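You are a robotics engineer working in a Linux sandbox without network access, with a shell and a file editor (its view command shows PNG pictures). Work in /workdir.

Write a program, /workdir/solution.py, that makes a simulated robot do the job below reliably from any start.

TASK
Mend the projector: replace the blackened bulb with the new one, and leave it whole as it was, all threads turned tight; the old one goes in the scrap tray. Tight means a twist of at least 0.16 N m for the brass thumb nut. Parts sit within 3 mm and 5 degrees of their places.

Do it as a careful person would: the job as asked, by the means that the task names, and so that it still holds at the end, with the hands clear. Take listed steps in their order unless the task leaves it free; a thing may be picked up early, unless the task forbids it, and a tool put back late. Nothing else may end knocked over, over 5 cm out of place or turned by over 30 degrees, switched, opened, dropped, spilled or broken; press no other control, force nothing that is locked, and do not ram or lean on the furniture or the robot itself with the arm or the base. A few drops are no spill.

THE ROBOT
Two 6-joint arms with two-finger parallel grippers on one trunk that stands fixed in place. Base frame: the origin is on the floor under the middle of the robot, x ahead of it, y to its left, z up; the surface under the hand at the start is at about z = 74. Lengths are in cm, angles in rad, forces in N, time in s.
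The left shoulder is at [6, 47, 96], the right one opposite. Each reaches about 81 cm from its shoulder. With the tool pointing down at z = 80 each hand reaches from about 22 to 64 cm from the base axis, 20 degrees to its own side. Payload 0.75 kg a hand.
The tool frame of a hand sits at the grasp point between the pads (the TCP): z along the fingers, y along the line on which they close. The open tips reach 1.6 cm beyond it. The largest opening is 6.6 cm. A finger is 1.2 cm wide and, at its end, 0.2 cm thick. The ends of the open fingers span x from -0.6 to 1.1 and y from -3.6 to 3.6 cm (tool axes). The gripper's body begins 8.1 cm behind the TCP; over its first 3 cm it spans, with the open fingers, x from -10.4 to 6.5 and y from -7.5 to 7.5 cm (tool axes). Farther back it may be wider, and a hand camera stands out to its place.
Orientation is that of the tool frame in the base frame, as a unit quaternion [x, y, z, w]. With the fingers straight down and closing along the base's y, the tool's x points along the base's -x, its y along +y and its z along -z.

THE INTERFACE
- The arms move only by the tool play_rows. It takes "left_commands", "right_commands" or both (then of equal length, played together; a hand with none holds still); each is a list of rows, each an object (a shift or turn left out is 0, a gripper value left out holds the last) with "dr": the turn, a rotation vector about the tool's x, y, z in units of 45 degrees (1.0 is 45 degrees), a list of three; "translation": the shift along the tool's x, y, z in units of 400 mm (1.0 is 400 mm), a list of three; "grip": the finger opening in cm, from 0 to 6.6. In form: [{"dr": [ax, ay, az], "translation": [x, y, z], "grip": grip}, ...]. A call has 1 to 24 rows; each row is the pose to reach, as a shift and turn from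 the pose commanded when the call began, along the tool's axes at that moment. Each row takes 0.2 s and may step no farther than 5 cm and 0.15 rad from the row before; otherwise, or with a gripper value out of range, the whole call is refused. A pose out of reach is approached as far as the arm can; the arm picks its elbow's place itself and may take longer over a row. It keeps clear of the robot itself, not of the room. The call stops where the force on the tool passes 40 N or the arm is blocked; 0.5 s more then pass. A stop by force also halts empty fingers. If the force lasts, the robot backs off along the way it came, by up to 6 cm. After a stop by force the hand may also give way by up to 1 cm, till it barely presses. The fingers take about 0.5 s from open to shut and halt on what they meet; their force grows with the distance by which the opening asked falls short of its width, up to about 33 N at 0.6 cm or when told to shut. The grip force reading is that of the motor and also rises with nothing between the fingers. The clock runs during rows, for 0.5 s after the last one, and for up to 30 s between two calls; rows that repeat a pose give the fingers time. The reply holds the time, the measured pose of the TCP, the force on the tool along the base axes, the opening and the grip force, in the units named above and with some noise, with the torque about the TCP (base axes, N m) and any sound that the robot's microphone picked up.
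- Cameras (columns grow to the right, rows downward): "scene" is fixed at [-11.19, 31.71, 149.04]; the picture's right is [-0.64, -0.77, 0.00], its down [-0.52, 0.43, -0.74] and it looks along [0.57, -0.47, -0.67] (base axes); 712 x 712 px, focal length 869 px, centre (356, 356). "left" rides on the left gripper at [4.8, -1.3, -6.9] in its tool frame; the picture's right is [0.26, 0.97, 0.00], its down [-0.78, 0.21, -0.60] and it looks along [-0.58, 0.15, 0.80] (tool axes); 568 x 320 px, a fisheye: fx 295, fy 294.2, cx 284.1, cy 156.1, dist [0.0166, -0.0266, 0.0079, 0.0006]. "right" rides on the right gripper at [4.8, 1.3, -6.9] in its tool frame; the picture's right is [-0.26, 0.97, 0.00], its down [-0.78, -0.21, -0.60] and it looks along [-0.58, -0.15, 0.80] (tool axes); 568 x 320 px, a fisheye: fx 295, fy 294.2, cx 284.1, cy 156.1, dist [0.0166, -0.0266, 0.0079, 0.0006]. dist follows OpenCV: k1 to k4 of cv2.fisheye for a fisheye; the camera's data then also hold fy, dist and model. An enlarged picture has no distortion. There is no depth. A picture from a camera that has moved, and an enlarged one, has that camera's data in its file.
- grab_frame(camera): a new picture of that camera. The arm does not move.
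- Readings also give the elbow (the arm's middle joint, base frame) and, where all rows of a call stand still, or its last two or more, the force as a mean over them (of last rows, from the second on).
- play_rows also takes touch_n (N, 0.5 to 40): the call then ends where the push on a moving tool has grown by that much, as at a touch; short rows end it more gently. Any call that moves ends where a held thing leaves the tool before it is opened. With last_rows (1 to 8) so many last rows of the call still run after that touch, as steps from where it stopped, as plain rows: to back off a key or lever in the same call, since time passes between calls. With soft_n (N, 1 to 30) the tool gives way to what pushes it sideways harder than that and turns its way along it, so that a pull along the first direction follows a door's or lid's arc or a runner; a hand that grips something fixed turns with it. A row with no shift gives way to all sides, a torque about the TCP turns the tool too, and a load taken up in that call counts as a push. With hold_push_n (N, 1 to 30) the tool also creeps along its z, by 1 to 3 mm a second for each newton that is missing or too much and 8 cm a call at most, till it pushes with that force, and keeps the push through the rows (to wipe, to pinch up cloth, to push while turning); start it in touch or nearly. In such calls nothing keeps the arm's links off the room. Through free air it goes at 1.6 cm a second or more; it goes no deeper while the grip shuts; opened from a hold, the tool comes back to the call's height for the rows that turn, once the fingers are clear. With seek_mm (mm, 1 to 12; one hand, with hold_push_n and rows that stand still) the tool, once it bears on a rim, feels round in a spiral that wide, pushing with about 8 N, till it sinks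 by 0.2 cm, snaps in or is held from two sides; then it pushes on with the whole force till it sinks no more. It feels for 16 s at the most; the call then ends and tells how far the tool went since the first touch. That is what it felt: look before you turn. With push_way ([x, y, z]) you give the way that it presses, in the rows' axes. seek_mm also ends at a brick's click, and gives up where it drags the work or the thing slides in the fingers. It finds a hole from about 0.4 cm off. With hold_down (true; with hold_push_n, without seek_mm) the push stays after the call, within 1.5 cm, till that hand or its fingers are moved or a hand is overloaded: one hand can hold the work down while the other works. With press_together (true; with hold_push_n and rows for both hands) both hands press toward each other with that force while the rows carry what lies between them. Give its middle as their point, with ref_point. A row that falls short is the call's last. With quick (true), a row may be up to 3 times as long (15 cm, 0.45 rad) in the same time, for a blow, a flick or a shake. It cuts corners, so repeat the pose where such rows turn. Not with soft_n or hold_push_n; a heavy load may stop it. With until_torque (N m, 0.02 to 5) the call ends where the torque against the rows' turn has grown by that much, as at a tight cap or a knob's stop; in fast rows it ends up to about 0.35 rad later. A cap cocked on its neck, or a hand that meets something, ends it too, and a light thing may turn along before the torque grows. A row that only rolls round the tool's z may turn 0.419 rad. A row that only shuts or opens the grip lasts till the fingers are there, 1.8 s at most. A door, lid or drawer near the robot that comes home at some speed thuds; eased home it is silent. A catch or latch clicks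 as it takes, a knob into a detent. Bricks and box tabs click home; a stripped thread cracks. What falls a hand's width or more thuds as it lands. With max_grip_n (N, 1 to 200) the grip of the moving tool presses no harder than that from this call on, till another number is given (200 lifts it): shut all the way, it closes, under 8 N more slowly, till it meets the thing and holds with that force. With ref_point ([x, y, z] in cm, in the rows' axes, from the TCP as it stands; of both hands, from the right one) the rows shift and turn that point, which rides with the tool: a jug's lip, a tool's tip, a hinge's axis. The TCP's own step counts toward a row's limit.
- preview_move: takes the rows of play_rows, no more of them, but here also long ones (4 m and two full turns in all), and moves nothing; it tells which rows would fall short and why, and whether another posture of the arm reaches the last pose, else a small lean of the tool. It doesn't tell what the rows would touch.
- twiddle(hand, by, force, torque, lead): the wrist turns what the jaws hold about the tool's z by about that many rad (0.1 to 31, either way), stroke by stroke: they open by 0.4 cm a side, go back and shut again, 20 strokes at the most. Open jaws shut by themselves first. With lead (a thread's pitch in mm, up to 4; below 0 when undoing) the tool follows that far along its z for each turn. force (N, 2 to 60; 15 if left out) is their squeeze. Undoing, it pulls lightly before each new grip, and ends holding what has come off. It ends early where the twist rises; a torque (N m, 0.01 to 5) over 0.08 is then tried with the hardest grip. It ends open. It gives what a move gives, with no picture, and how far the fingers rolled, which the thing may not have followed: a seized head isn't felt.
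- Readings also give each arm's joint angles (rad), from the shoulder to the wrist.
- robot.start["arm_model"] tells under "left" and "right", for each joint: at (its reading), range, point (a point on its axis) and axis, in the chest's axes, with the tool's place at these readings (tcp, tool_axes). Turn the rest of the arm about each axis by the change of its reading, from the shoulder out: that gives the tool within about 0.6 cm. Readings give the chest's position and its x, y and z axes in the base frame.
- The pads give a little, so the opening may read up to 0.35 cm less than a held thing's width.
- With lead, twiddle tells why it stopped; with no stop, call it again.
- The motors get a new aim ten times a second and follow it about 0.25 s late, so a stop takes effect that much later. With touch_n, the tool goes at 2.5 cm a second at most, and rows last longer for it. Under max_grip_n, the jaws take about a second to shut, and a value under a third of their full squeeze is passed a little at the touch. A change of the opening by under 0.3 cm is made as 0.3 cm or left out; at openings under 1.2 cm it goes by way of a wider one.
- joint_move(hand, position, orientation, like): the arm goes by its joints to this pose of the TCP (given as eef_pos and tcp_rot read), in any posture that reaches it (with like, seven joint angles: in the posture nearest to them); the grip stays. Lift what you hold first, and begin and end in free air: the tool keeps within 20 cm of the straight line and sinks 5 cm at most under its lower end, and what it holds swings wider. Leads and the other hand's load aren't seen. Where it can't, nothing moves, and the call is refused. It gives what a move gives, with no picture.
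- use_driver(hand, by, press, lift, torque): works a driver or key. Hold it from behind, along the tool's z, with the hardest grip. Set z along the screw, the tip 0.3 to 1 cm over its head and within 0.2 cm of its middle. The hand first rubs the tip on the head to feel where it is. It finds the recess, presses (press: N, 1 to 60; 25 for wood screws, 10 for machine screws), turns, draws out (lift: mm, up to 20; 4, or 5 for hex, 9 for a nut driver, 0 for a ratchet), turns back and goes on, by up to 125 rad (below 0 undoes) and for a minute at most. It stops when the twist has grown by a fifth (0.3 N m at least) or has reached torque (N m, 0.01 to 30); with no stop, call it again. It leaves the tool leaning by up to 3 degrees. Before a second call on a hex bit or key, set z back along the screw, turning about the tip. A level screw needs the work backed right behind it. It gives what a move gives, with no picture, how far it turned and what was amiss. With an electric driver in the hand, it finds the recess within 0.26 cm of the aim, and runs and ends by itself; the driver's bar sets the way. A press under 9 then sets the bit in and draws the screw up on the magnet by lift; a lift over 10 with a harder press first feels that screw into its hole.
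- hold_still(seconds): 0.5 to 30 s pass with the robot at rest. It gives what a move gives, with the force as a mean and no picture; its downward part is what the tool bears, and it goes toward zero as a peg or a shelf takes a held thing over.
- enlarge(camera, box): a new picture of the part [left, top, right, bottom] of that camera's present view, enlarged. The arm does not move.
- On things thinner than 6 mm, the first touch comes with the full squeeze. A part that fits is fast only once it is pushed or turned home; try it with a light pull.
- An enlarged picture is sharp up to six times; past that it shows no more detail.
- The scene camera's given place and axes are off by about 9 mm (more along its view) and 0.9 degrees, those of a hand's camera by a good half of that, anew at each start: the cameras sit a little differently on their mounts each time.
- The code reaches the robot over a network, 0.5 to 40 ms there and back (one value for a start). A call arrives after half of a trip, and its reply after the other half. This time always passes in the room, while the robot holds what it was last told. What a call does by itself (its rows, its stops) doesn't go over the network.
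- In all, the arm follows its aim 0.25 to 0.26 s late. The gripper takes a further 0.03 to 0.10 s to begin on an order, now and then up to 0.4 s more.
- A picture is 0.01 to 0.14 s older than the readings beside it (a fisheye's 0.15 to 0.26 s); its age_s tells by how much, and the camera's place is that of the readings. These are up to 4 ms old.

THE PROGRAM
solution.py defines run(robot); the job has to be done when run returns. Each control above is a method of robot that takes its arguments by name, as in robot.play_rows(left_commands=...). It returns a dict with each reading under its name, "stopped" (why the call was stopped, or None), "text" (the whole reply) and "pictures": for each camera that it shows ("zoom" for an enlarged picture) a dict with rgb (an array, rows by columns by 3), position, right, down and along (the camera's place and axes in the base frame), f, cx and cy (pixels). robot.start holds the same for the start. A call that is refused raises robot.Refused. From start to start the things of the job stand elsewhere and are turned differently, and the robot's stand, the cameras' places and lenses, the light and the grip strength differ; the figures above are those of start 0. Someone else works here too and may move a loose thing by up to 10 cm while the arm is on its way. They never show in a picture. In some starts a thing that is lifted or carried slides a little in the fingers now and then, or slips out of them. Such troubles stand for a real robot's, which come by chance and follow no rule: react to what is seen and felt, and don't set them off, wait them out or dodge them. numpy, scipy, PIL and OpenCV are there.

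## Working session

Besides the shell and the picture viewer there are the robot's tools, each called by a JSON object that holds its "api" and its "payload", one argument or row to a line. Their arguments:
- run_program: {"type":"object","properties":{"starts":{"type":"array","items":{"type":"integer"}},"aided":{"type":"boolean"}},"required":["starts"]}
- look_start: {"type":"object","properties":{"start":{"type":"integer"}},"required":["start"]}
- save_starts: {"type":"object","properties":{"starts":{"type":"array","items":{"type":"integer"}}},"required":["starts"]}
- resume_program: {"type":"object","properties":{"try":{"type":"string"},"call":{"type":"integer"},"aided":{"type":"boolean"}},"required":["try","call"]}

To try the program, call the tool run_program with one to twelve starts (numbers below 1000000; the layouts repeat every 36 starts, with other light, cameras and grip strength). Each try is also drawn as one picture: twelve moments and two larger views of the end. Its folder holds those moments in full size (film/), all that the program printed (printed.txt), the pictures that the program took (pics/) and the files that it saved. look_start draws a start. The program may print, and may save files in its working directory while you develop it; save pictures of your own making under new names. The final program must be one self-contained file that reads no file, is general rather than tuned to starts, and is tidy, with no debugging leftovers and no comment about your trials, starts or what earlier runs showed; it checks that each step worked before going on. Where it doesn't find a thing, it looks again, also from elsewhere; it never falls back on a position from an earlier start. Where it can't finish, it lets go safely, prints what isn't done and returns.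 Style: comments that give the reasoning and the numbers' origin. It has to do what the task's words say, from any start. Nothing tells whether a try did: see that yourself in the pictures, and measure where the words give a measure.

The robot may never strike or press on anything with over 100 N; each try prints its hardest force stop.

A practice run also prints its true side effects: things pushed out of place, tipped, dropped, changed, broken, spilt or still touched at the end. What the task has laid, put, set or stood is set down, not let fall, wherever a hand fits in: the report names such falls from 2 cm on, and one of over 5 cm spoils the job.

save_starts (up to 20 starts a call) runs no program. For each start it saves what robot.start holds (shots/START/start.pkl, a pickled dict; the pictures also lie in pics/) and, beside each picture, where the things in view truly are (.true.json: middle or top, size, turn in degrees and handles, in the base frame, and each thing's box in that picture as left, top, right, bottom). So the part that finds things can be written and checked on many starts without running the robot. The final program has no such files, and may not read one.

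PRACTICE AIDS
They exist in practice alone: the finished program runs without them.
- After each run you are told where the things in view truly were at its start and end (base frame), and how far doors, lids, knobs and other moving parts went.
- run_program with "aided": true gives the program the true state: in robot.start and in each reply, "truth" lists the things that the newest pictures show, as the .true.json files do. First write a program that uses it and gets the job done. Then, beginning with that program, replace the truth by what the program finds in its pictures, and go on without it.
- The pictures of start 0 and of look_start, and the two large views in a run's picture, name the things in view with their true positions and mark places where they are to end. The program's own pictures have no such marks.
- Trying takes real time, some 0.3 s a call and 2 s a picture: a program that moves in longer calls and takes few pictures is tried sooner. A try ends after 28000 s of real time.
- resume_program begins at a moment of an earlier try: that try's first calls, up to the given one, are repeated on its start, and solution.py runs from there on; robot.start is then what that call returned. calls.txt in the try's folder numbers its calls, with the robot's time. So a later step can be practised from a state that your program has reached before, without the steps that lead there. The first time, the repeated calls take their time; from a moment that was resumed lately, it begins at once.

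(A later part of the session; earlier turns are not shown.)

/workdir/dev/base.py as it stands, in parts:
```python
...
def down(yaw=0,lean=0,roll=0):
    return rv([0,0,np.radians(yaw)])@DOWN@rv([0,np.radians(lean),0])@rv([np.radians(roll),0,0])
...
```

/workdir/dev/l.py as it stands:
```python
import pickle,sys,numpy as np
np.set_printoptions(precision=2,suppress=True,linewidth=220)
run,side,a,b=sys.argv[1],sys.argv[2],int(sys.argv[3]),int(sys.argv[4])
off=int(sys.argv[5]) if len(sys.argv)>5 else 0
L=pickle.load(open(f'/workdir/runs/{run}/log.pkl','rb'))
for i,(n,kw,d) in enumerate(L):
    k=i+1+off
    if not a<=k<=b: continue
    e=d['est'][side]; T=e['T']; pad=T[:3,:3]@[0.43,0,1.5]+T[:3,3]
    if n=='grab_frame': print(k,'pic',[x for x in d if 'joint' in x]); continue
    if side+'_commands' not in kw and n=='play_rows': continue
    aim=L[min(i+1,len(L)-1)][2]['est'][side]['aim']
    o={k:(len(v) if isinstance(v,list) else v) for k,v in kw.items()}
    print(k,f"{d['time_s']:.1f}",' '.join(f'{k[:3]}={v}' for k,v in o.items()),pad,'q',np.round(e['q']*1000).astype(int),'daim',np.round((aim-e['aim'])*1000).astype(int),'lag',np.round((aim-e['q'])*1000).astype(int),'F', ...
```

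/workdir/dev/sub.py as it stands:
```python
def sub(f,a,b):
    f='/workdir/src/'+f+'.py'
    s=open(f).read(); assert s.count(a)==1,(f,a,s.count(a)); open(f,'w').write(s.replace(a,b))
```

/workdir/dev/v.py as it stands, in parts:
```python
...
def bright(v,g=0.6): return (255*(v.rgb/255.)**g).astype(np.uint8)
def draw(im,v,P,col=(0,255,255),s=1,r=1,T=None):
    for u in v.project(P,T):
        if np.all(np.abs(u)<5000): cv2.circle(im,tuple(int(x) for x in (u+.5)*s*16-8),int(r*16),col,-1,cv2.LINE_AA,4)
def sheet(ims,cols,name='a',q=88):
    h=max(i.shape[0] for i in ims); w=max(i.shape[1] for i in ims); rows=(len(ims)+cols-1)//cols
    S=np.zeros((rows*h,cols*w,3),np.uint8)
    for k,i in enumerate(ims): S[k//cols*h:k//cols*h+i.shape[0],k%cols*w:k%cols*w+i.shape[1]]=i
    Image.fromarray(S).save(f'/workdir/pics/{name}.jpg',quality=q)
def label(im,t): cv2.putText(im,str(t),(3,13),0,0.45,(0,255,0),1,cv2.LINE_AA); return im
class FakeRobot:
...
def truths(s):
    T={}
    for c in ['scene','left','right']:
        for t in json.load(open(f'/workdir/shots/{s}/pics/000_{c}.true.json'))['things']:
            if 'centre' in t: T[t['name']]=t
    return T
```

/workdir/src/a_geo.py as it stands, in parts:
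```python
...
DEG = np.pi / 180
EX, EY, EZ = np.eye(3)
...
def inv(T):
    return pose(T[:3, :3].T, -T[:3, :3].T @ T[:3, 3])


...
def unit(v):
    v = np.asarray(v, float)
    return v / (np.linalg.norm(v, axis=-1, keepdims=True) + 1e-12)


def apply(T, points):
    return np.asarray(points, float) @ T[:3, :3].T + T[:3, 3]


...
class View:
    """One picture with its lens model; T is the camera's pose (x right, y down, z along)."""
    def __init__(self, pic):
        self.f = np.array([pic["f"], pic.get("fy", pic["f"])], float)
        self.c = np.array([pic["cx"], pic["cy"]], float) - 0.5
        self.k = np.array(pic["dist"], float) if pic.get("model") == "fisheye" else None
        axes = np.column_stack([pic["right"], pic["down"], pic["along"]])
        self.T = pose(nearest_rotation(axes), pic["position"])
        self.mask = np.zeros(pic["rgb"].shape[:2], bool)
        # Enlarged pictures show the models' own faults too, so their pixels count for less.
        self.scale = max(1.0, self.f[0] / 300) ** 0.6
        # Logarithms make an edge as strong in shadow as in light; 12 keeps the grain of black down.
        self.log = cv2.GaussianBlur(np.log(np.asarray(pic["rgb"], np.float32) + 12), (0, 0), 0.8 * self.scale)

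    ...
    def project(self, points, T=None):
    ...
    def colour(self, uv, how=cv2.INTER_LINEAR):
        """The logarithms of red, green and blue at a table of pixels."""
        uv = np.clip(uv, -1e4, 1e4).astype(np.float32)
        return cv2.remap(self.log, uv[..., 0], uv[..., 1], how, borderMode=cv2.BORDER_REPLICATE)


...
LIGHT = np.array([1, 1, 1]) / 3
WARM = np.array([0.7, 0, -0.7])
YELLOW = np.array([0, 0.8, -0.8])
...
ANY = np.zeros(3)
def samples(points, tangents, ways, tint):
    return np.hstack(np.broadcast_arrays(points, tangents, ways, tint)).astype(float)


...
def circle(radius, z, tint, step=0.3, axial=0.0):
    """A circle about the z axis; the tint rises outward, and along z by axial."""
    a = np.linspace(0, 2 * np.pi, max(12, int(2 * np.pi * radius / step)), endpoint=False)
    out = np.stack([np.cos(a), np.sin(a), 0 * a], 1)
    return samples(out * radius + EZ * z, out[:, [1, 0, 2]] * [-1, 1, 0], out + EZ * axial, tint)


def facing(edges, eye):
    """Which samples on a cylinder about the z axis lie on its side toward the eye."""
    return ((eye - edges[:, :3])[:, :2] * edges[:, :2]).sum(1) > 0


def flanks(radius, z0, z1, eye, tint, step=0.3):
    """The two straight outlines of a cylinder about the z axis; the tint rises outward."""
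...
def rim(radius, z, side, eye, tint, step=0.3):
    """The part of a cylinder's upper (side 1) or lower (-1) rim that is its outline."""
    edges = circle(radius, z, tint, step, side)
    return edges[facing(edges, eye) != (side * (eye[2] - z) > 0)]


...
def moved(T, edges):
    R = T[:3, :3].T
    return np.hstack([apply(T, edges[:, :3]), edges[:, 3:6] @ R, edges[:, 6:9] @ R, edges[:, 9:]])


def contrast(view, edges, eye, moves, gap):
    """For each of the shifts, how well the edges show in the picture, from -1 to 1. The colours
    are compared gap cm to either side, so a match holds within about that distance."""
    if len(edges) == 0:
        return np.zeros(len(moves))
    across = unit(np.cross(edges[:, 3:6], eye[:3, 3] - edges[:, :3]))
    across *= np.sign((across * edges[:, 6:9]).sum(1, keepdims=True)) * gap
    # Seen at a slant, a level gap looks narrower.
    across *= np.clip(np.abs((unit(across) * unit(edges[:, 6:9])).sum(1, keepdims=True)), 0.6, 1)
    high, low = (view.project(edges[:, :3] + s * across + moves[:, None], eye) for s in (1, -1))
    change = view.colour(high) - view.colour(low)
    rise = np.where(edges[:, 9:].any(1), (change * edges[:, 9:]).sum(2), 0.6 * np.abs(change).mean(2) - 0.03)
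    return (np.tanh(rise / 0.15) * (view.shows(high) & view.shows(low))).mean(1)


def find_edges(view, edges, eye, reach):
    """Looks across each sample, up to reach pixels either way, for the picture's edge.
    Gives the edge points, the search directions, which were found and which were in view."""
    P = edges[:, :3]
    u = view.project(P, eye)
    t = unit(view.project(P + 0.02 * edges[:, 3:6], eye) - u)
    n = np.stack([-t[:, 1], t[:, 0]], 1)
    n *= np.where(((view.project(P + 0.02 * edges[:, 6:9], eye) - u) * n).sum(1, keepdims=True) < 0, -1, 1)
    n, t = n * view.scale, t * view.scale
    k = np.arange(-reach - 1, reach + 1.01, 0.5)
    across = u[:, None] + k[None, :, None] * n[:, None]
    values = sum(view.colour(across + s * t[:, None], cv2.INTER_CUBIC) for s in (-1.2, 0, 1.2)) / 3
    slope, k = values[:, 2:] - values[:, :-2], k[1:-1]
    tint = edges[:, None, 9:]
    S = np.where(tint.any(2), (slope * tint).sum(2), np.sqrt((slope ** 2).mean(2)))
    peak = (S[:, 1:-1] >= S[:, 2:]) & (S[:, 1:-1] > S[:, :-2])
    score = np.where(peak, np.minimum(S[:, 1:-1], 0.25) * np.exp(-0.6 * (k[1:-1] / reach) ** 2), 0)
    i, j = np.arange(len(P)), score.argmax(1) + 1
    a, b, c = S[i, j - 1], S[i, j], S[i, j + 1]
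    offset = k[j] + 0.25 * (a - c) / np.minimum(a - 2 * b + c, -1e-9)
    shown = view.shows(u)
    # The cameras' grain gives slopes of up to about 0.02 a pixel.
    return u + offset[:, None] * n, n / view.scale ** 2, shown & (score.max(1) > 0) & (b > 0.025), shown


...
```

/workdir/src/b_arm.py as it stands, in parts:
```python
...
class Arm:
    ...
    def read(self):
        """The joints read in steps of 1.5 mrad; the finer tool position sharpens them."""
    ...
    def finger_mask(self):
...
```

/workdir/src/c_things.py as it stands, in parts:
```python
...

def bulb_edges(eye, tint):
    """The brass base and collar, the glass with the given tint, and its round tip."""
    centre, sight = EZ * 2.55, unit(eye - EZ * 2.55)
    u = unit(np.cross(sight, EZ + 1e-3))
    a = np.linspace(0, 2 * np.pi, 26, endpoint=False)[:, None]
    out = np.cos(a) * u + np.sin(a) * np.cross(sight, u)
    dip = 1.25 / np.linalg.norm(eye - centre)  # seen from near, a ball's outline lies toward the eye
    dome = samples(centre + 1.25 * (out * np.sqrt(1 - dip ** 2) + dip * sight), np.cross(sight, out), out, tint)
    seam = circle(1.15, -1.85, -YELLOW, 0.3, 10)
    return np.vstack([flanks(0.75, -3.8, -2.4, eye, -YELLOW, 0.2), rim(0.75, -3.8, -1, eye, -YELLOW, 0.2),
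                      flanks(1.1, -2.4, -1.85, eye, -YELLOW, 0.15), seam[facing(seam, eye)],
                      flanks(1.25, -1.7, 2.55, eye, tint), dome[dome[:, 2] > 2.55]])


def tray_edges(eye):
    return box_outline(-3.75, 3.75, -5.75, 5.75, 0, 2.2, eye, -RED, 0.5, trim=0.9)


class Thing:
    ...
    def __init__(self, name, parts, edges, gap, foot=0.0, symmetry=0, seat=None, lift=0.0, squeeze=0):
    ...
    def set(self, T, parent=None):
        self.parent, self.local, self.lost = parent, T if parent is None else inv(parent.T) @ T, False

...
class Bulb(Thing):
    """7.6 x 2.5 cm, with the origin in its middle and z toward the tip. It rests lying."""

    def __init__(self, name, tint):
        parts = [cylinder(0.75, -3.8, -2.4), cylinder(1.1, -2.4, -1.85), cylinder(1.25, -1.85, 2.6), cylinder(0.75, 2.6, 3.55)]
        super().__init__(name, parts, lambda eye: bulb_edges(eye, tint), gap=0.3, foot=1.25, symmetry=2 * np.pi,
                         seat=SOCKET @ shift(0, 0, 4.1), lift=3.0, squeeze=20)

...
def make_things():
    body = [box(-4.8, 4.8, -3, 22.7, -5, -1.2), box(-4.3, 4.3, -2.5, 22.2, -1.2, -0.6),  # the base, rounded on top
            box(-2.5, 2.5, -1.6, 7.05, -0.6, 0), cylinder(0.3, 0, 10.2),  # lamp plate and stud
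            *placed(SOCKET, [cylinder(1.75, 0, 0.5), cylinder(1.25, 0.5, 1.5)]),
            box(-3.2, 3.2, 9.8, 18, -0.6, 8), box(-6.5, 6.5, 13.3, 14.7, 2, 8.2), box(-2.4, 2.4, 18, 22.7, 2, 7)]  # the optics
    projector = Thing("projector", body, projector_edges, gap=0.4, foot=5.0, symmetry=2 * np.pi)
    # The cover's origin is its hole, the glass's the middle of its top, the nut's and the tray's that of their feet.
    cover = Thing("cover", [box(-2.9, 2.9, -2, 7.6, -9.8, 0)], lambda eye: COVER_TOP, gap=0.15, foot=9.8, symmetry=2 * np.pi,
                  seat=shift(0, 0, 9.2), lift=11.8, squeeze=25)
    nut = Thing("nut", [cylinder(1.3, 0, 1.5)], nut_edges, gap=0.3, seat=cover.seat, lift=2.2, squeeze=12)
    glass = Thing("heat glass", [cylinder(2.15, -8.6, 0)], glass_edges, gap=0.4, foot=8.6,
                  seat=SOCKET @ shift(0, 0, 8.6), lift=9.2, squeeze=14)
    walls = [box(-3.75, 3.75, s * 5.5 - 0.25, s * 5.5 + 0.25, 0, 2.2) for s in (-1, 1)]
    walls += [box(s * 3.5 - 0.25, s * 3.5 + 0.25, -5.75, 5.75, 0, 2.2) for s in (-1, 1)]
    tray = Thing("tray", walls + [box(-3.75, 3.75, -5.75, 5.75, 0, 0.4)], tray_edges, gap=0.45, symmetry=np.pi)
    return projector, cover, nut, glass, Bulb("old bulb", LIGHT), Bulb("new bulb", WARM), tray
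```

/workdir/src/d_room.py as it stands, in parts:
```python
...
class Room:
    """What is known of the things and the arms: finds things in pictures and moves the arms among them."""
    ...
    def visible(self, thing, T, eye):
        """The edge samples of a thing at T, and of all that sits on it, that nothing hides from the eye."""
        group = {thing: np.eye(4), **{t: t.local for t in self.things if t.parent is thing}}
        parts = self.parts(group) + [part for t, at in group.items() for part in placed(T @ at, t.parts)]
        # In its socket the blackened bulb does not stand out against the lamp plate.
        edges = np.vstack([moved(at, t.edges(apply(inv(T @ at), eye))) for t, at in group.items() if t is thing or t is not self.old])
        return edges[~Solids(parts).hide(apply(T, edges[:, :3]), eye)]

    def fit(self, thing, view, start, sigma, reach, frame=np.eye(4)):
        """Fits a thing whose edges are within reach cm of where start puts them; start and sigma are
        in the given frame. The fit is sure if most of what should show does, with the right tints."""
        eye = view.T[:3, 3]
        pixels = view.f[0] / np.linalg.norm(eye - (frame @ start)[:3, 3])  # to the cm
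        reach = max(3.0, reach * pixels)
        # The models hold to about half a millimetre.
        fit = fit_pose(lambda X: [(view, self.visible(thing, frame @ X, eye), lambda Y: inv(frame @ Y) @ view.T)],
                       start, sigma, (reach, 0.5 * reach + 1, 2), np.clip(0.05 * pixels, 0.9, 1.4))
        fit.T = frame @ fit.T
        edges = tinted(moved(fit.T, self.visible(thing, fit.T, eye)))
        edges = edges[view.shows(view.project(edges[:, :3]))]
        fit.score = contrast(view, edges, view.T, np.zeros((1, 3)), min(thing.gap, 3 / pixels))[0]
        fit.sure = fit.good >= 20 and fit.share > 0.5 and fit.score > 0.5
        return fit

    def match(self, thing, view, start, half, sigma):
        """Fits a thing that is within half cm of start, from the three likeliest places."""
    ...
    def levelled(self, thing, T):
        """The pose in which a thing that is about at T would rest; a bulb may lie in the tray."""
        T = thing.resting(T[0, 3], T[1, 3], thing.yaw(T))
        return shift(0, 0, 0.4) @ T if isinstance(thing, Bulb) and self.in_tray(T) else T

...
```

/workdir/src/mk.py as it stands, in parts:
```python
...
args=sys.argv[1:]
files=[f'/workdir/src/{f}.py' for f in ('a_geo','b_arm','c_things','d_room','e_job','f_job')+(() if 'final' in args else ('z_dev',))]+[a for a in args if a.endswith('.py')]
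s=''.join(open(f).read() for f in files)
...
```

```bash
cd /workdir; cat > dev/o.py <<'E'
# o.py COLS SCALE run:call,call ... -> overlay of the logged best fit (green good, magenta bad)
exec(open('/workdir/dev/v.py').read())
def room_at(v,d):
    room=Room(FakeRobot(0)); N={t.name:t for t in room.things}
    for a in room.arms:
        e=d['est'][a.side]; a.mount=e['mount']; a.width=e['width']; a.q=e['q']; a.base=np.eye(4); a.base=e['T']@inv(a.T)
    for n,T,p in d['things']:
        t=N[n]
        if T is None: t.local=None; t.parent=None
        else: t.set(T,None if p is None else N.get(p) or room.arms[p=='right'])
    return room,N
def load(run,calls):
    L=pickle.load(open(f'/workdir/runs/{run}/log.pkl','rb'))
    off=int(open(f'/workdir/runs/{run}/trace.txt').readline().split()[0][1:])
    fs={int(f.split('/')[-1].split('_')[0]):f for f in glob.glob(f'/workdir/runs/{run}/pics/*.png')}
    fs=[fs[k] for k in sorted(fs) if k>0]
    cs=[(i+1+off,n,kw,d) for i,(n,kw,d) in enumerate(L) if d['pictures']]
    for f,(i,n,kw,d) in zip(fs[-len(cs):],cs):
        if calls is not None and i not in calls: continue
        p=dict(list(d['pictures'].values())[0]); p['rgb']=np.array(Image.open(f).convert('RGB'))
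        v=View(p); v.rgb=p['rgb']; v.cam=kw['camera']; v.call=i; v.extra=d['extra']; v.truth=d.get('truth'); v.run=run; v.d=d
        room,N=room_at(v,d); a=room.arms[v.cam=='right']; v.arm=a
        v.T=a.T@a.mount; v.mask=a.finger_mask()
        yield v,room,N
def show(room,v,th,T,tag,s=1):
    im=cv2.resize(bright(v),None,fx=s,fy=s,interpolation=cv2.INTER_CUBIC)
    E=moved(T,room.visible(th,T,v.T[:3,3]))
    if len(E):
        m,n,ok,seen=find_edges(v,E,v.T,2); r=np.abs(((v.project(E[:,:3])-m)*n).sum(1)); g=ok&(r<1.2)
        draw(im,v,E[g,:3],(0,255,0),s,1); draw(im,v,E[seen&~g,:3],(255,0,255),s,1)
    return label(im,tag)
def crop(im,v,T,s,w,h):
    u=(v.project(T[:3,3])*s).astype(int); x=int(np.clip(u[0]-w//2,0,im.shape[1]-w)); y=int(np.clip(u[1]-h//2,0,im.shape[0]-h))
    return im[y:y+h,x:x+w].copy()
if __name__=='__main__':
    cols,s=int(sys.argv[1]),float(sys.argv[2]); ims=[]
    for a in sys.argv[3:]:
        run,calls=a.split(':')
        for v,room,N in load(run,[int(c) for c in calls.split(',')]):
            if not v.extra: ims.append(label(bright(v),f'{run} {v.call}')); continue
            n,T,good,shown,score,tag=max(v.extra,key=lambda e:e[2]*e[4]); tag=f'{run[4:]} {v.call} {n} {good}/{shown} {score:.2f}'
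            im=show(room,v,N[n],T,tag,s)
            ims.append(im if s==1 else label(crop(im,v,T,s,400,320),tag))
    sheet(ims,cols)
E
python3 dev/o.py 3 1 016_start18:74,83 016_start4:68 016_start3:201,207,215,306,359,370
```

```text
(no output)
```

View /workdir/pics/a.jpg

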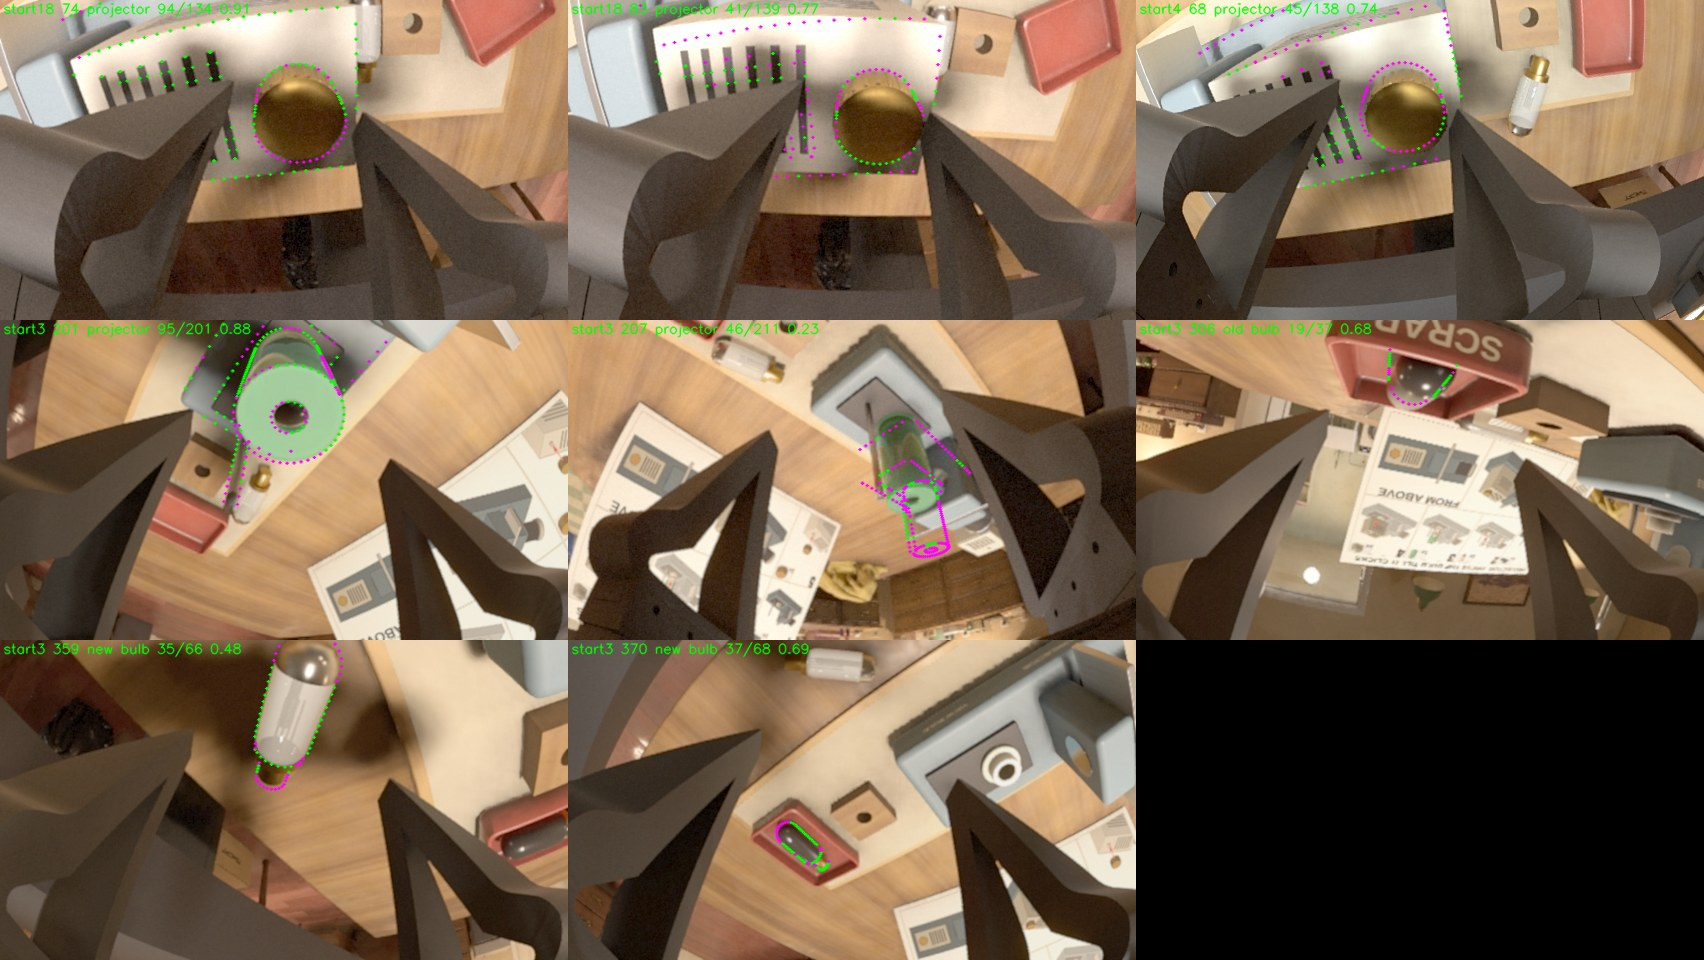

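```bash
cd /workdir; python3 dev/o.py 4 3.5 016_start3:311,313,316,320,363,365,368,356 014_start18:56,58 014_start6:44 014_start1:50; python3 dev/l.py 016_start18 left 74 84
```

```text
74 pic []
75 150.6 lef=2 [ 0.11 -0.1  90.19] q [  657   906   607    63  1584 -2838] daim [  2 -13 -13  -8   8  15] lag [  0 -26  29  -7 -20   2] F [-4.8, 3.4, -2.0] Mz -0.04 w 4.2 0.0 
76 151.5 lef=2 [ 0.35 -0.22 89.92] q [  657   908   614    60  1564 -2838] daim [ 0  6 -4  2 -8 -7] lag [  0 -21  18   0  -9  -5] F [5.5, -5.0, 0.9] Mz -0.03 w 4.2 0.2 
77 152.4 lef=2 [ 0.08 -0.12 89.76] q [  657   907   620    65  1571 -2843] daim [ 0  1 -2  4 16 -3] lag [  0 -19  10  -2   0  -3] F [0.7, -0.1, -0.4] Mz 0.01 w 4.2 0.0 
78 153.9 lef=2 max=26.0 [ 0.04 -0.05 89.83] q [  656   906   618    65  1576 -2843] daim [0 0 0 0 0 0] lag [  1 -19  11  -2  -5  -3] F [-0.6, 0.0, 2.3] Mz 0.02 w 2.5 23.4 
79 159.0 lef=22 [ 0.16 -0.15 89.96] q [ 658  905  616   54 1533   65] daim [   0    0    1  -14  -47 2918] lag [  0 -18  14  -4  -9   7] F [6.7, -5.6, 6.1] Mz -0.06 w 2.48 22.6 
80 163.7 lef=21 [-0.12 -0.01 90.  ] q [ 658  905  614   52 1588 2845] daim [   0    0    0    1   52 2781] lag [ -1 -18  16  -2 -12   7] F [-7.6, 5.6, -3.9] Mz -0.02 w 2.49 22.4 
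81 164.6 lef=2 [-0.12 -0.02 90.13] q [ 658  905  612   52 1591 2852] daim [0 0 0 0 0 0] lag [ -1 -17  19  -2 -14  -1] F [-5.4, 4.1, -1.3] Mz -0.02 w 4.19 0.0 
82 168.1 lef=15 [ 0.07  0.16 89.75] q [  658   905   623    52  1578 -2845] daim [    0     0     0     0     0 -5702] lag [ -1 -18   8  -2  -1  -5] F [6.6, -5.1, 1.1] Mz -0.02 w 4.19 0.2 
83 pic []
84 169.6 lef=2 [-0.04  0.22 89.79] q [  658   906   621    52  1585 -2847] daim [0 0 0 0 0 0] lag [ -1 -18  10  -2  -9  -3] F [-4.2, 3.2, -2.5] Mz -0.01 w 5.39 0.1 
```

View /workdir/pics/a.jpg

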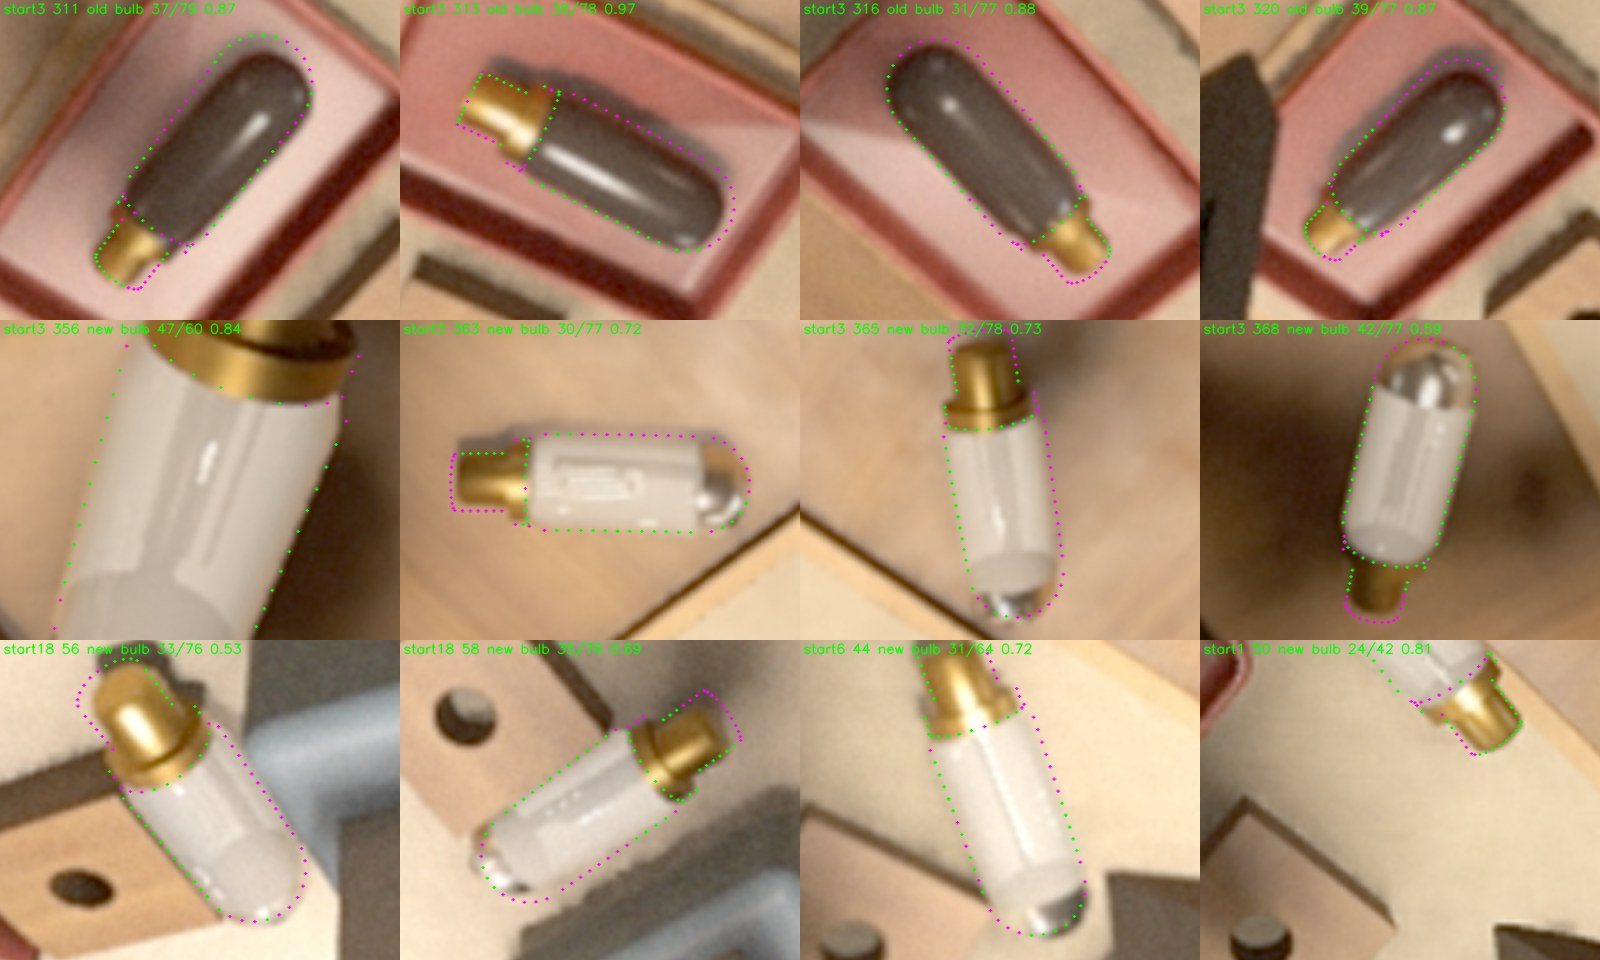

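```bash
cd /workdir; python3 - <<'E'
exec(open('dev/sub.py').read())
sub('a_geo','''        # Logarithms make an edge as strong in shadow as in light; 12 keeps the grain of black down.
        self.log = cv2.GaussianBlur(np.log(np.asarray(pic["rgb"], np.float32) + 12), (0, 0), 0.8 * self.scale)''',
'''        # Colours are compared as ratios, the same in shadow as in light; 12 keeps the grain of black down.
        self.rgb = cv2.GaussianBlur(np.asarray(pic["rgb"], np.float32) + 12, (0, 0), 0.8)''')
sub('a_geo','''        # Enlarged pictures show the models' own faults too, so their pixels count for less.
        self.scale = max(1.0, self.f[0] / 300) ** 0.6
''','')
sub('a_geo','''        """The logarithms of red, green and blue at a table of pixels."""''','''        """Red, green and blue at a table of pixels."""''')
sub('a_geo','cv2.remap(self.log,','cv2.remap(self.rgb,')
sub('a_geo','change = view.colour(high) - view.colour(low)','change = np.log(view.colour(high) / view.colour(low))')
sub('a_geo','''    n, t = n * view.scale, t * view.scale
''','')
sub('a_geo','slope, k = values[:, 2:] - values[:, :-2], k[1:-1]','slope, k = (values[:, 2:] - values[:, :-2]) / values.mean(1, keepdims=True), k[1:-1]')
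sub('a_geo','n / view.scale ** 2,','n,')
E
sed -i 's/v.rgb=p\[.rgb.\]/v.raw=p["rgb"]/; s/v\.rgb/v.raw/g' dev/v.py dev/o.py
cat > dev/m1.py <<'E'
exec(open('/workdir/dev/o.py').read().split("if __name__")[0])
NAMES = {'projector': ('projector', (0, 9.8, 2.6)), 'cover': ('louvred cover', (0, 2.8, -4.9)), 'nut': ('brass thumb nut', (0, 0, .75)), 'heat glass': ('green heat glass', (0, 0, -4.3)),
         'old bulb': ('blackened bulb', (0, 0, 0)), 'new bulb': ('new bulb', (0, 0, 0)), 'tray': ('scrap tray', (0, 0, 1.1))}
def origin(run):
    s=int(run.split('start')[1])%36; return np.array(truths(s)['brass thumb nut']['centre'])*[1,1,0]
def true_of(v,name):
    for t in v.truth or []:
        if t['name']==NAMES[name][0] and 'centre' in t: return np.array(t['centre'])-origin(v.run),t
    return None,None
def best_true(v,name):
    c,t=true_of(v,name)
    if c is None: return None
    E=[e for e in v.extra if e[0]==name and np.linalg.norm(apply(e[1],NAMES[name][1])-c)<0.8]
    return max(E,key=lambda e:e[2]*e[4]) if E else None
RUNS=[r.split('/')[-1] for r in sorted(glob.glob('/workdir/runs/01[46]*'))]
if __name__=='__main__':
  for name in ('new bulb','old bulb'):
    for run in RUNS:
        L=pickle.load(open(f'/workdir/runs/{run}/log.pkl','rb'))
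        calls=[i+1 for i,e in enumerate(L) if any(x[0]==name for x in e[2]['extra'])]
        for v,room,N in load(run,calls):
            e=best_true(v,name)
            if e is None: continue
            th=N[name]; T=e[1]; sig=th.spread if e[5]=='match' else np.array([.03,.03,.03,.3,.3,.15])
            fit=room.fit(th,v,T,sig,0.1); T=fit.T; eye=v.T[:3,3]
            E=room.visible(th,T,eye); W=moved(T,E); m,n,ok,seen=find_edges(v,W,v.T,3)
            px=v.f[0]/np.linalg.norm(W[:,:3]-eye,axis=1); r=((m-v.project(W[:,:3]))*n).sum(1)/px
            z=E[:,2]; ax=np.abs(E[:,5])>0.9; rr=np.hypot(E[:,0],E[:,1])
            G={'base':ax&(z<-2.4),'foot':~ax&(z<-3.7),'collar':ax&(z>-2.4)&(z<-1.85),'seam':~ax&(abs(z+1.85)<.01),'glass':ax&(z>-1.8)&(z<2),'g2':ax&(z>2)&(z<2.55),'dome':(z>2.55)&(z<3.3),'tip':z>3.3}
            print(run[4:],v.call,name[:3],f'{px.mean():.0f}px/cm {fit.good}/{fit.shown} {fit.score:.2f}',' '.join(f'{k} {np.mean(np.clip(r[g&ok],-.2,.2)):+.2f}({(g&ok).sum()})' for k,g in G.items() if (g&ok).sum()>2))
E
python3 dev/m1.py
```

```text
start1 50 new 12px/cm 27/43 0.80 base -0.04(12) foot -0.04(11) collar +0.05(3) seam -0.06(10) glass +0.02(5)
start1 55 new 12px/cm 41/74 0.73 base -0.05(11) foot -0.19(5) collar -0.07(4) seam -0.02(12) glass -0.05(24) tip -0.14(3)
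start18 56 new 13px/cm 33/76 0.52 base -0.08(12) foot -0.06(8) collar -0.08(4) seam -0.05(11) glass -0.00(13) dome -0.08(4)
start18 58 new 11px/cm 33/76 0.71 base -0.07(12) collar -0.07(4) seam +0.02(11) glass -0.09(23) tip -0.07(4)
start18 60 new 13px/cm 27/77 0.59 base -0.08(11) foot -0.09(7) collar +0.02(4) seam -0.04(11) glass -0.08(12)
start18 62 new 10px/cm 51/76 0.83 base -0.05(12) foot -0.05(10) collar -0.05(4) seam +0.10(11) glass -0.03(23) dome -0.09(5) tip -0.04(5)
start20 62 new 10px/cm 38/76 0.67 base -0.11(11) foot +0.10(3) collar -0.04(4) seam +0.11(11) glass -0.01(19) dome -0.02(12)
start6 44 new 12px/cm 35/63 0.72 base -0.04(10) collar -0.05(4) seam -0.03(11) glass -0.08(20) tip -0.07(6)
start6 46 new 11px/cm 36/55 0.70 base -0.06(4) collar -0.08(4) seam +0.00(11) glass -0.06(24) tip -0.14(5)
start1 51 new 12px/cm 29/45 0.78 base -0.02(12) foot -0.04(11) collar +0.06(3) seam -0.04(11) glass -0.00(6)
start1 53 new 10px/cm 29/49 0.68 base -0.01(12) foot -0.04(12) seam +0.06(7) dome +0.14(3) tip -0.06(4)
start1 56 new 11px/cm 44/75 0.74 base -0.07(12) foot -0.20(7) collar -0.11(4) seam -0.03(12) glass -0.04(24) tip -0.12(3)
start18 56 new 13px/cm 35/76 0.52 base -0.07(12) foot -0.09(8) collar -0.02(4) seam -0.04(11) glass +0.00(14) dome -0.12(4)
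start18 58 new 12px/cm 35/76 0.80 base -0.05(12) foot -0.18(9) collar -0.05(4) seam -0.02(11) glass -0.07(23) dome -0.10(3) tip -0.05(5)
start18 60 new 13px/cm 33/76 0.50 base -0.08(12) foot -0.06(8) collar -0.02(4) seam -0.04(11) glass -0.00(13) dome -0.12(4)
start18 62 new 10px/cm 49/77 0.85 base -0.05(12) foot -0.03(12) collar -0.07(4) seam +0.06(11) glass -0.02(23) dome -0.11(6) tip -0.04(5)
start20 75 new 9px/cm 41/77 0.77 base -0.01(12) foot -0.18(8) collar -0.02(4) seam -0.05(11) glass +0.00(24) dome -0.15(10)
start3 74 new 11px/cm 45/77 0.68 base -0.08(12) foot -0.14(11) collar -0.06(4) seam -0.02(11) glass +0.02(22) dome -0.00(4) tip +0.03(3)
start3 324 new 25px/cm 28/52 0.65 seam -0.02(7) glass -0.02(22) dome -0.01(7) tip -0.08(4)
start3 327 new 28px/cm 51/77 0.79 base -0.02(12) foot -0.08(3) collar -0.00(4) seam -0.02(11) glass -0.00(24) dome -0.05(11)
start3 338 new 36px/cm 38/55 0.81 base +0.00(11) foot -0.00(6) collar +0.02(4) seam -0.01(11) glass -0.01(5) dome +0.01(8)
start3 340 new 36px/cm 38/55 0.82 base +0.00(11) foot +0.00(6) collar +0.03(4) seam +0.00(11) glass +0.03(7) dome +0.02(8)
start3 343 new 37px/cm 34/55 0.63 base -0.00(11) collar +0.02(4) seam -0.01(11) glass +0.01(8) dome -0.02(9)
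start3 356 new 25px/cm 30/61 0.85 base -0.02(7) collar -0.00(4) seam -0.02(12) glass -0.04(23) dome -0.03(6) tip +0.05(3)
start3 359 new 23px/cm 30/66 0.51 base -0.01(8) foot -0.12(11) seam +0.03(10) glass -0.03(24)
start3 363 new 11px/cm 34/77 0.71 base -0.04(12) foot -0.06(11) collar -0.04(3) seam -0.04(10) glass -0.07(19) tip -0.19(3)
start3 365 new 11px/cm 35/78 0.74 base -0.04(12) foot -0.20(11) collar -0.05(4) seam -0.04(12) glass -0.10(22) dome -0.12(3) tip -0.01(4)
start3 368 new 11px/cm 38/77 0.56 base -0.02(10) foot -0.16(11) seam +0.03(11) glass -0.05(24) dome -0.14(3) tip -0.17(5)
start3 370 new 12px/cm 33/77 0.54 base -0.01(6) foot -0.17(6) collar +0.01(4) seam +0.05(12) glass -0.07(24)
start4 45 new 12px/cm 30/64 0.76 base -0.09(12) foot -0.13(12) collar -0.08(4) seam -0.01(10) glass -0.06(15)
start6 45 new 12px/cm 29/62 0.72 base -0.05(10) collar -0.07(4) seam -0.04(10) glass -0.05(17) tip -0.12(6)
start6 47 new 11px/cm 32/56 0.68 base -0.01(5) collar -0.10(4) seam +0.00(11) glass -0.06(24) tip -0.16(5)
start3 311 old 11px/cm 41/79 0.88 base -0.05(11) foot -0.07(12) seam -0.08(6) glass -0.05(24) dome -0.10(6) tip -0.16(8)
start3 313 old 11px/cm 37/78 0.97 base -0.07(12) foot -0.00(12) collar -0.10(4) seam -0.06(11) glass -0.08(24) dome -0.09(4) tip -0.16(8)
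start3 316 old 11px/cm 47/77 0.87 base -0.07(10) foot -0.16(11) collar -0.06(4) seam +0.06(7) glass -0.05(24) dome -0.06(6) tip -0.03(8)
start3 318 old 12px/cm 22/47 0.77 base -0.06(12) foot -0.06(11) collar -0.08(4) seam -0.07(7) glass +0.00(8)
start3 320 old 10px/cm 41/77 0.87 base +0.01(10) foot -0.07(11) seam +0.03(9) glass -0.06(24) dome -0.10(6) tip -0.14(8)
```

```bash
cd /workdir; python3 - <<'E'
exec(open('dev/sub.py').read())
s=open('src/c_things.py').read()
a=s.index('def bulb_edges'); b=s.index('def tray_edges')
s=s[:a]+'''def bulb_edges(eye, is_new):
    """Brass base and collar, glass and round tip. The new bulb is greyer than wood and board and has
    a mirror for a tip; the old one is dark all over."""
    centre, sight = EZ * 2.5, unit(eye - EZ * 2.5)
    u = unit(np.cross(sight, EZ + 1e-3))
    a = np.linspace(0, 2 * np.pi, 20, endpoint=False)[:, None]
    out = np.cos(a) * u + np.sin(a) * np.cross(sight, u)
    dip = 1.2 / np.linalg.norm(eye - centre)  # seen from near, a ball's outline lies toward the eye
    dome = samples(centre + 1.2 * (out * np.sqrt(1 - dip ** 2) + dip * sight), np.cross(sight, out), out, ANY if is_new else LIGHT)
    seams = np.vstack([circle(1.12, -1.85, -YELLOW, 0.3, 10)] + [circle(1.2, 2.0, ANY, 0.4, 10)] * is_new)
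    return np.vstack([flanks(0.72, -3.7, -2.4, eye, -YELLOW, 0.2), rim(0.7, -3.72, -1, eye, -YELLOW, 0.25),
                      flanks(1.06, -2.4, -1.85, eye, -YELLOW, 0.15), seams[facing(seams, eye)], dome[dome[:, 2] > 2.5],
                      flanks(1.21, -1.7, 2.0, eye, WARM if is_new else LIGHT, 0.25)])


'''+s[b:]
open('src/c_things.py','w').write(s)
sub('c_things','def __init__(self, name, tint):','def __init__(self, name):')
sub('c_things','lambda eye: bulb_edges(eye, tint)','lambda eye: bulb_edges(eye, "new" in name)')
sub('c_things','Bulb("old bulb", LIGHT), Bulb("new bulb", WARM)','Bulb("old bulb"), Bulb("new bulb")')
sub('d_room','np.clip(0.05 * pixels, 0.9, 1.4))','np.clip(0.07 * pixels, 1.1, 2.0))')
E
python3 dev/m1.py | cut -c1-170
```

```text
start1 50 new 12px/cm 35/39 0.80 base +0.01(10) foot -0.02(8) collar +0.08(4) seam +0.03(10) glass +0.00(6)
start1 55 new 12px/cm 60/78 0.91 base -0.03(10) foot -0.13(7) collar -0.04(4) seam -0.01(11) glass -0.01(28) dome -0.02(4) tip +0.01(5)
start18 56 new 13px/cm 48/78 0.63 base -0.04(10) foot -0.03(8) collar -0.04(4) seam -0.02(11) glass +0.02(16) dome +0.12(8)
start18 58 new 11px/cm 42/80 0.88 base -0.04(10) foot -0.16(8) collar -0.04(4) seam -0.02(11) glass -0.07(28) dome -0.14(4) tip +0.01(5)
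start18 60 new 13px/cm 38/79 0.69 base -0.05(10) foot -0.07(8) collar +0.08(4) seam -0.01(11) glass -0.13(14) dome +0.01(8)
start18 62 new 10px/cm 64/79 0.90 base -0.04(10) foot +0.02(8) collar -0.04(4) seam -0.03(11) glass +0.01(27) dome -0.02(6) tip -0.09(3)
start20 62 new 10px/cm 45/80 0.66 base -0.08(10) collar +0.01(4) seam +0.11(11) glass +0.02(22) dome -0.01(9)
start6 44 new 12px/cm 48/72 0.76 base -0.02(9) foot -0.07(3) collar +0.00(4) seam -0.03(10) glass -0.07(27) dome +0.04(4) tip +0.03(5)
start6 46 new 11px/cm 49/63 0.79 base -0.08(4) collar -0.05(4) seam -0.00(11) glass -0.03(28) tip +0.01(5)
start1 51 new 12px/cm 38/41 0.80 base +0.01(10) foot -0.03(8) collar +0.08(3) seam +0.03(10) glass +0.00(8)
start1 53 new 10px/cm 32/38 0.79 base +0.00(10) foot -0.01(9) seam +0.06(6) tip -0.03(5)
start1 56 new 12px/cm 55/78 0.91 base -0.04(10) foot -0.14(8) collar -0.07(4) seam -0.02(11) glass -0.01(28) dome -0.05(4) tip +0.05(5)
start18 56 new 13px/cm 45/78 0.63 base -0.04(10) foot -0.08(8) collar -0.03(4) seam -0.02(11) glass +0.02(16) dome +0.11(8)
start18 58 new 12px/cm 55/80 0.89 base -0.04(10) foot -0.11(9) collar -0.00(4) seam -0.01(11) glass -0.04(28) dome +0.01(4) tip +0.07(5)
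start18 60 new 13px/cm 44/78 0.63 base -0.04(10) foot -0.08(8) collar -0.06(4) seam -0.03(11) glass +0.01(15) dome +0.10(8)
start18 62 new 10px/cm 65/79 0.91 base -0.02(10) foot -0.04(8) collar -0.04(4) seam -0.03(11) glass +0.01(27) dome +0.01(6) tip -0.08(3)
start20 75 new 9px/cm 55/80 0.81 base +0.03(10) foot -0.15(9) collar +0.02(4) seam -0.05(11) glass +0.03(28) dome -0.14(9)
start3 74 new 11px/cm 62/79 0.84 base -0.06(10) foot -0.03(8) collar -0.02(4) seam -0.03(9) glass +0.05(25) dome -0.05(4) tip +0.08(5)
start3 324 new 25px/cm 42/61 0.90 collar +0.02(3) seam +0.03(5) glass -0.01(28) dome -0.00(6) tip -0.03(3)
start3 327 new 28px/cm 63/78 0.87 base -0.01(10) foot -0.04(8) collar +0.02(4) seam -0.00(10) glass +0.02(28) dome -0.04(8)
start3 338 new 35px/cm 33/58 0.78 base +0.03(9) foot +0.02(7) collar +0.05(4) seam +0.00(10) glass +0.03(6) dome +0.01(8)
start3 340 new 35px/cm 30/58 0.77 base +0.03(9) foot +0.03(6) collar +0.06(3) seam +0.00(10) glass +0.01(4) dome +0.02(7)
start3 343 new 36px/cm 37/56 0.69 base +0.02(10) collar +0.05(4) seam -0.00(10) glass +0.01(8) dome -0.01(9)
start3 356 new 25px/cm 56/66 0.91 base -0.02(6) collar +0.03(4) seam -0.01(11) glass -0.01(28) dome +0.01(8)
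start3 359 new 24px/cm 56/69 0.81 base -0.01(5) foot -0.06(8) seam +0.02(11) glass +0.00(28) dome -0.05(3)
start3 363 new 11px/cm 49/79 0.89 base -0.02(10) foot -0.01(8) collar -0.02(3) seam -0.00(10) glass -0.09(28) dome -0.01(4) tip -0.04(5)
start3 365 new 11px/cm 46/80 0.91 base -0.00(10) foot -0.12(9) collar -0.00(4) seam -0.02(11) glass -0.10(28) dome -0.08(4) tip +0.07(5)
start3 368 new 11px/cm 63/79 0.81 base +0.02(8) foot -0.05(8) seam -0.01(11) glass -0.02(28) dome -0.01(4) tip +0.06(5)
start3 370 new 12px/cm 51/79 0.73 base -0.01(5) foot -0.09(5) collar +0.04(3) seam +0.03(11) glass -0.03(28) dome +0.03(4) tip -0.04(5)
start4 45 new 12px/cm 51/66 0.81 base -0.05(10) foot -0.04(8) collar -0.04(4) seam -0.01(11) glass -0.02(19)
start6 45 new 12px/cm 40/71 0.75 base -0.03(9) foot -0.15(3) collar -0.02(4) seam -0.02(10) glass -0.09(27) tip +0.05(5)
start6 47 new 11px/cm 50/63 0.81 base -0.00(4) collar -0.04(4) seam -0.00(11) glass -0.02(28) dome +0.07(3) tip +0.06(5)
start3 311 old 11px/cm 61/73 0.89 base -0.02(10) foot -0.04(8) collar -0.04(3) seam -0.05(6) glass -0.02(28) dome -0.02(4) tip -0.01(5)
start3 313 old 11px/cm 58/71 0.97 base -0.00(10) foot +0.00(9) collar -0.06(4) seam -0.03(11) glass -0.04(28) dome -0.01(4) tip +0.00(5)
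start3 316 old 11px/cm 64/71 0.89 base -0.04(8) foot -0.06(9) collar -0.02(4) seam +0.01(7) glass -0.01(28) dome -0.02(4) tip +0.02(5)
start3 318 old 12px/cm 31/43 0.82 base -0.05(10) foot -0.05(8) collar -0.03(4) seam -0.01(7) glass -0.01(10)
start3 320 old 10px/cm 61/68 0.89 base -0.00(8) foot -0.05(8) seam +0.08(9) glass -0.03(28) dome -0.05(4) tip -0.00(5)
```

```bash
cd /workdir; cat > dev/m2.py <<'E'
exec(open('/workdir/dev/m1.py').read().split("if __name__")[0])
# re-match what was matched (once per picture), from the state before; list the weakest
name=sys.argv[1]; runs=[r.split('/')[-1] for a in sys.argv[2:] for r in sorted(glob.glob('/workdir/runs/'+a))]
R=[]
for run in runs:
    L=pickle.load(open(f'/workdir/runs/{run}/log.pkl','rb')); off=int(open(f'/workdir/runs/{run}/trace.txt').readline().split()[0][1:])
    calls=[i+1+off for i,e in enumerate(L) if len(e[2]['extra'])==1 and e[2]['extra'][0][0]==name]
    for v,room,N in load(run,calls):
        th=N[name]; e=v.extra[0]
        if e[5]=='match': fit=room.match(th,v,room.levelled(th,th.T),1.0,th.spread)
        else:
            a=v.arm; fit=room.fit(th,v,inv(a.T)@e[1],np.array([0.7 * DEG, 4 * DEG, 1.2 * DEG, 0.3, 0.06, 0.3]),0.2,a.T)
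        c,t=true_of(v,name); err=np.zeros(3) if c is None else apply(fit.T,NAMES[name][1])-c
        kids=''.join(t.name[0] for t in room.things if t.parent is th)
        R.append((fit.share*fit.score,f'{run[4:]} {v.call} {e[5]} {kids} {fit.good}/{fit.shown} {fit.score:.2f}',err,show(room,v,th,fit.T,f'{run[4:]} {v.call} {fit.good}/{fit.shown} {fit.score:.2f}'),kids))
R.sort(key=lambda r:r[0])
for r in R[:25]: print(r[1],r[2])
print(len(R),'median',np.median([r[0] for r in R]),'rms err',np.sqrt(np.mean([r[2]**2 for r in R],0)))
sheet([r[3] for r in R[:12]],3)
E
python3 dev/m2.py projector '016*'
```

```text
Traceback (most recent call last):
  File "/workdir/dev/m2.py", line 1, in <module>
    exec(open('/workdir/dev/m1.py').read().split("if __name__")[0])
    ~~~~^^^^^^^^^^^^^^^^^^^^^^^^^^^^^^^^^^^^^^^^^^^^^^^^^^^^^^^^^^^
  File "<string>", line 1
    exec(open('/workdir/dev/o.py').read().split("
                                                ^
SyntaxError: unterminated string literal (detected at line 1)
```

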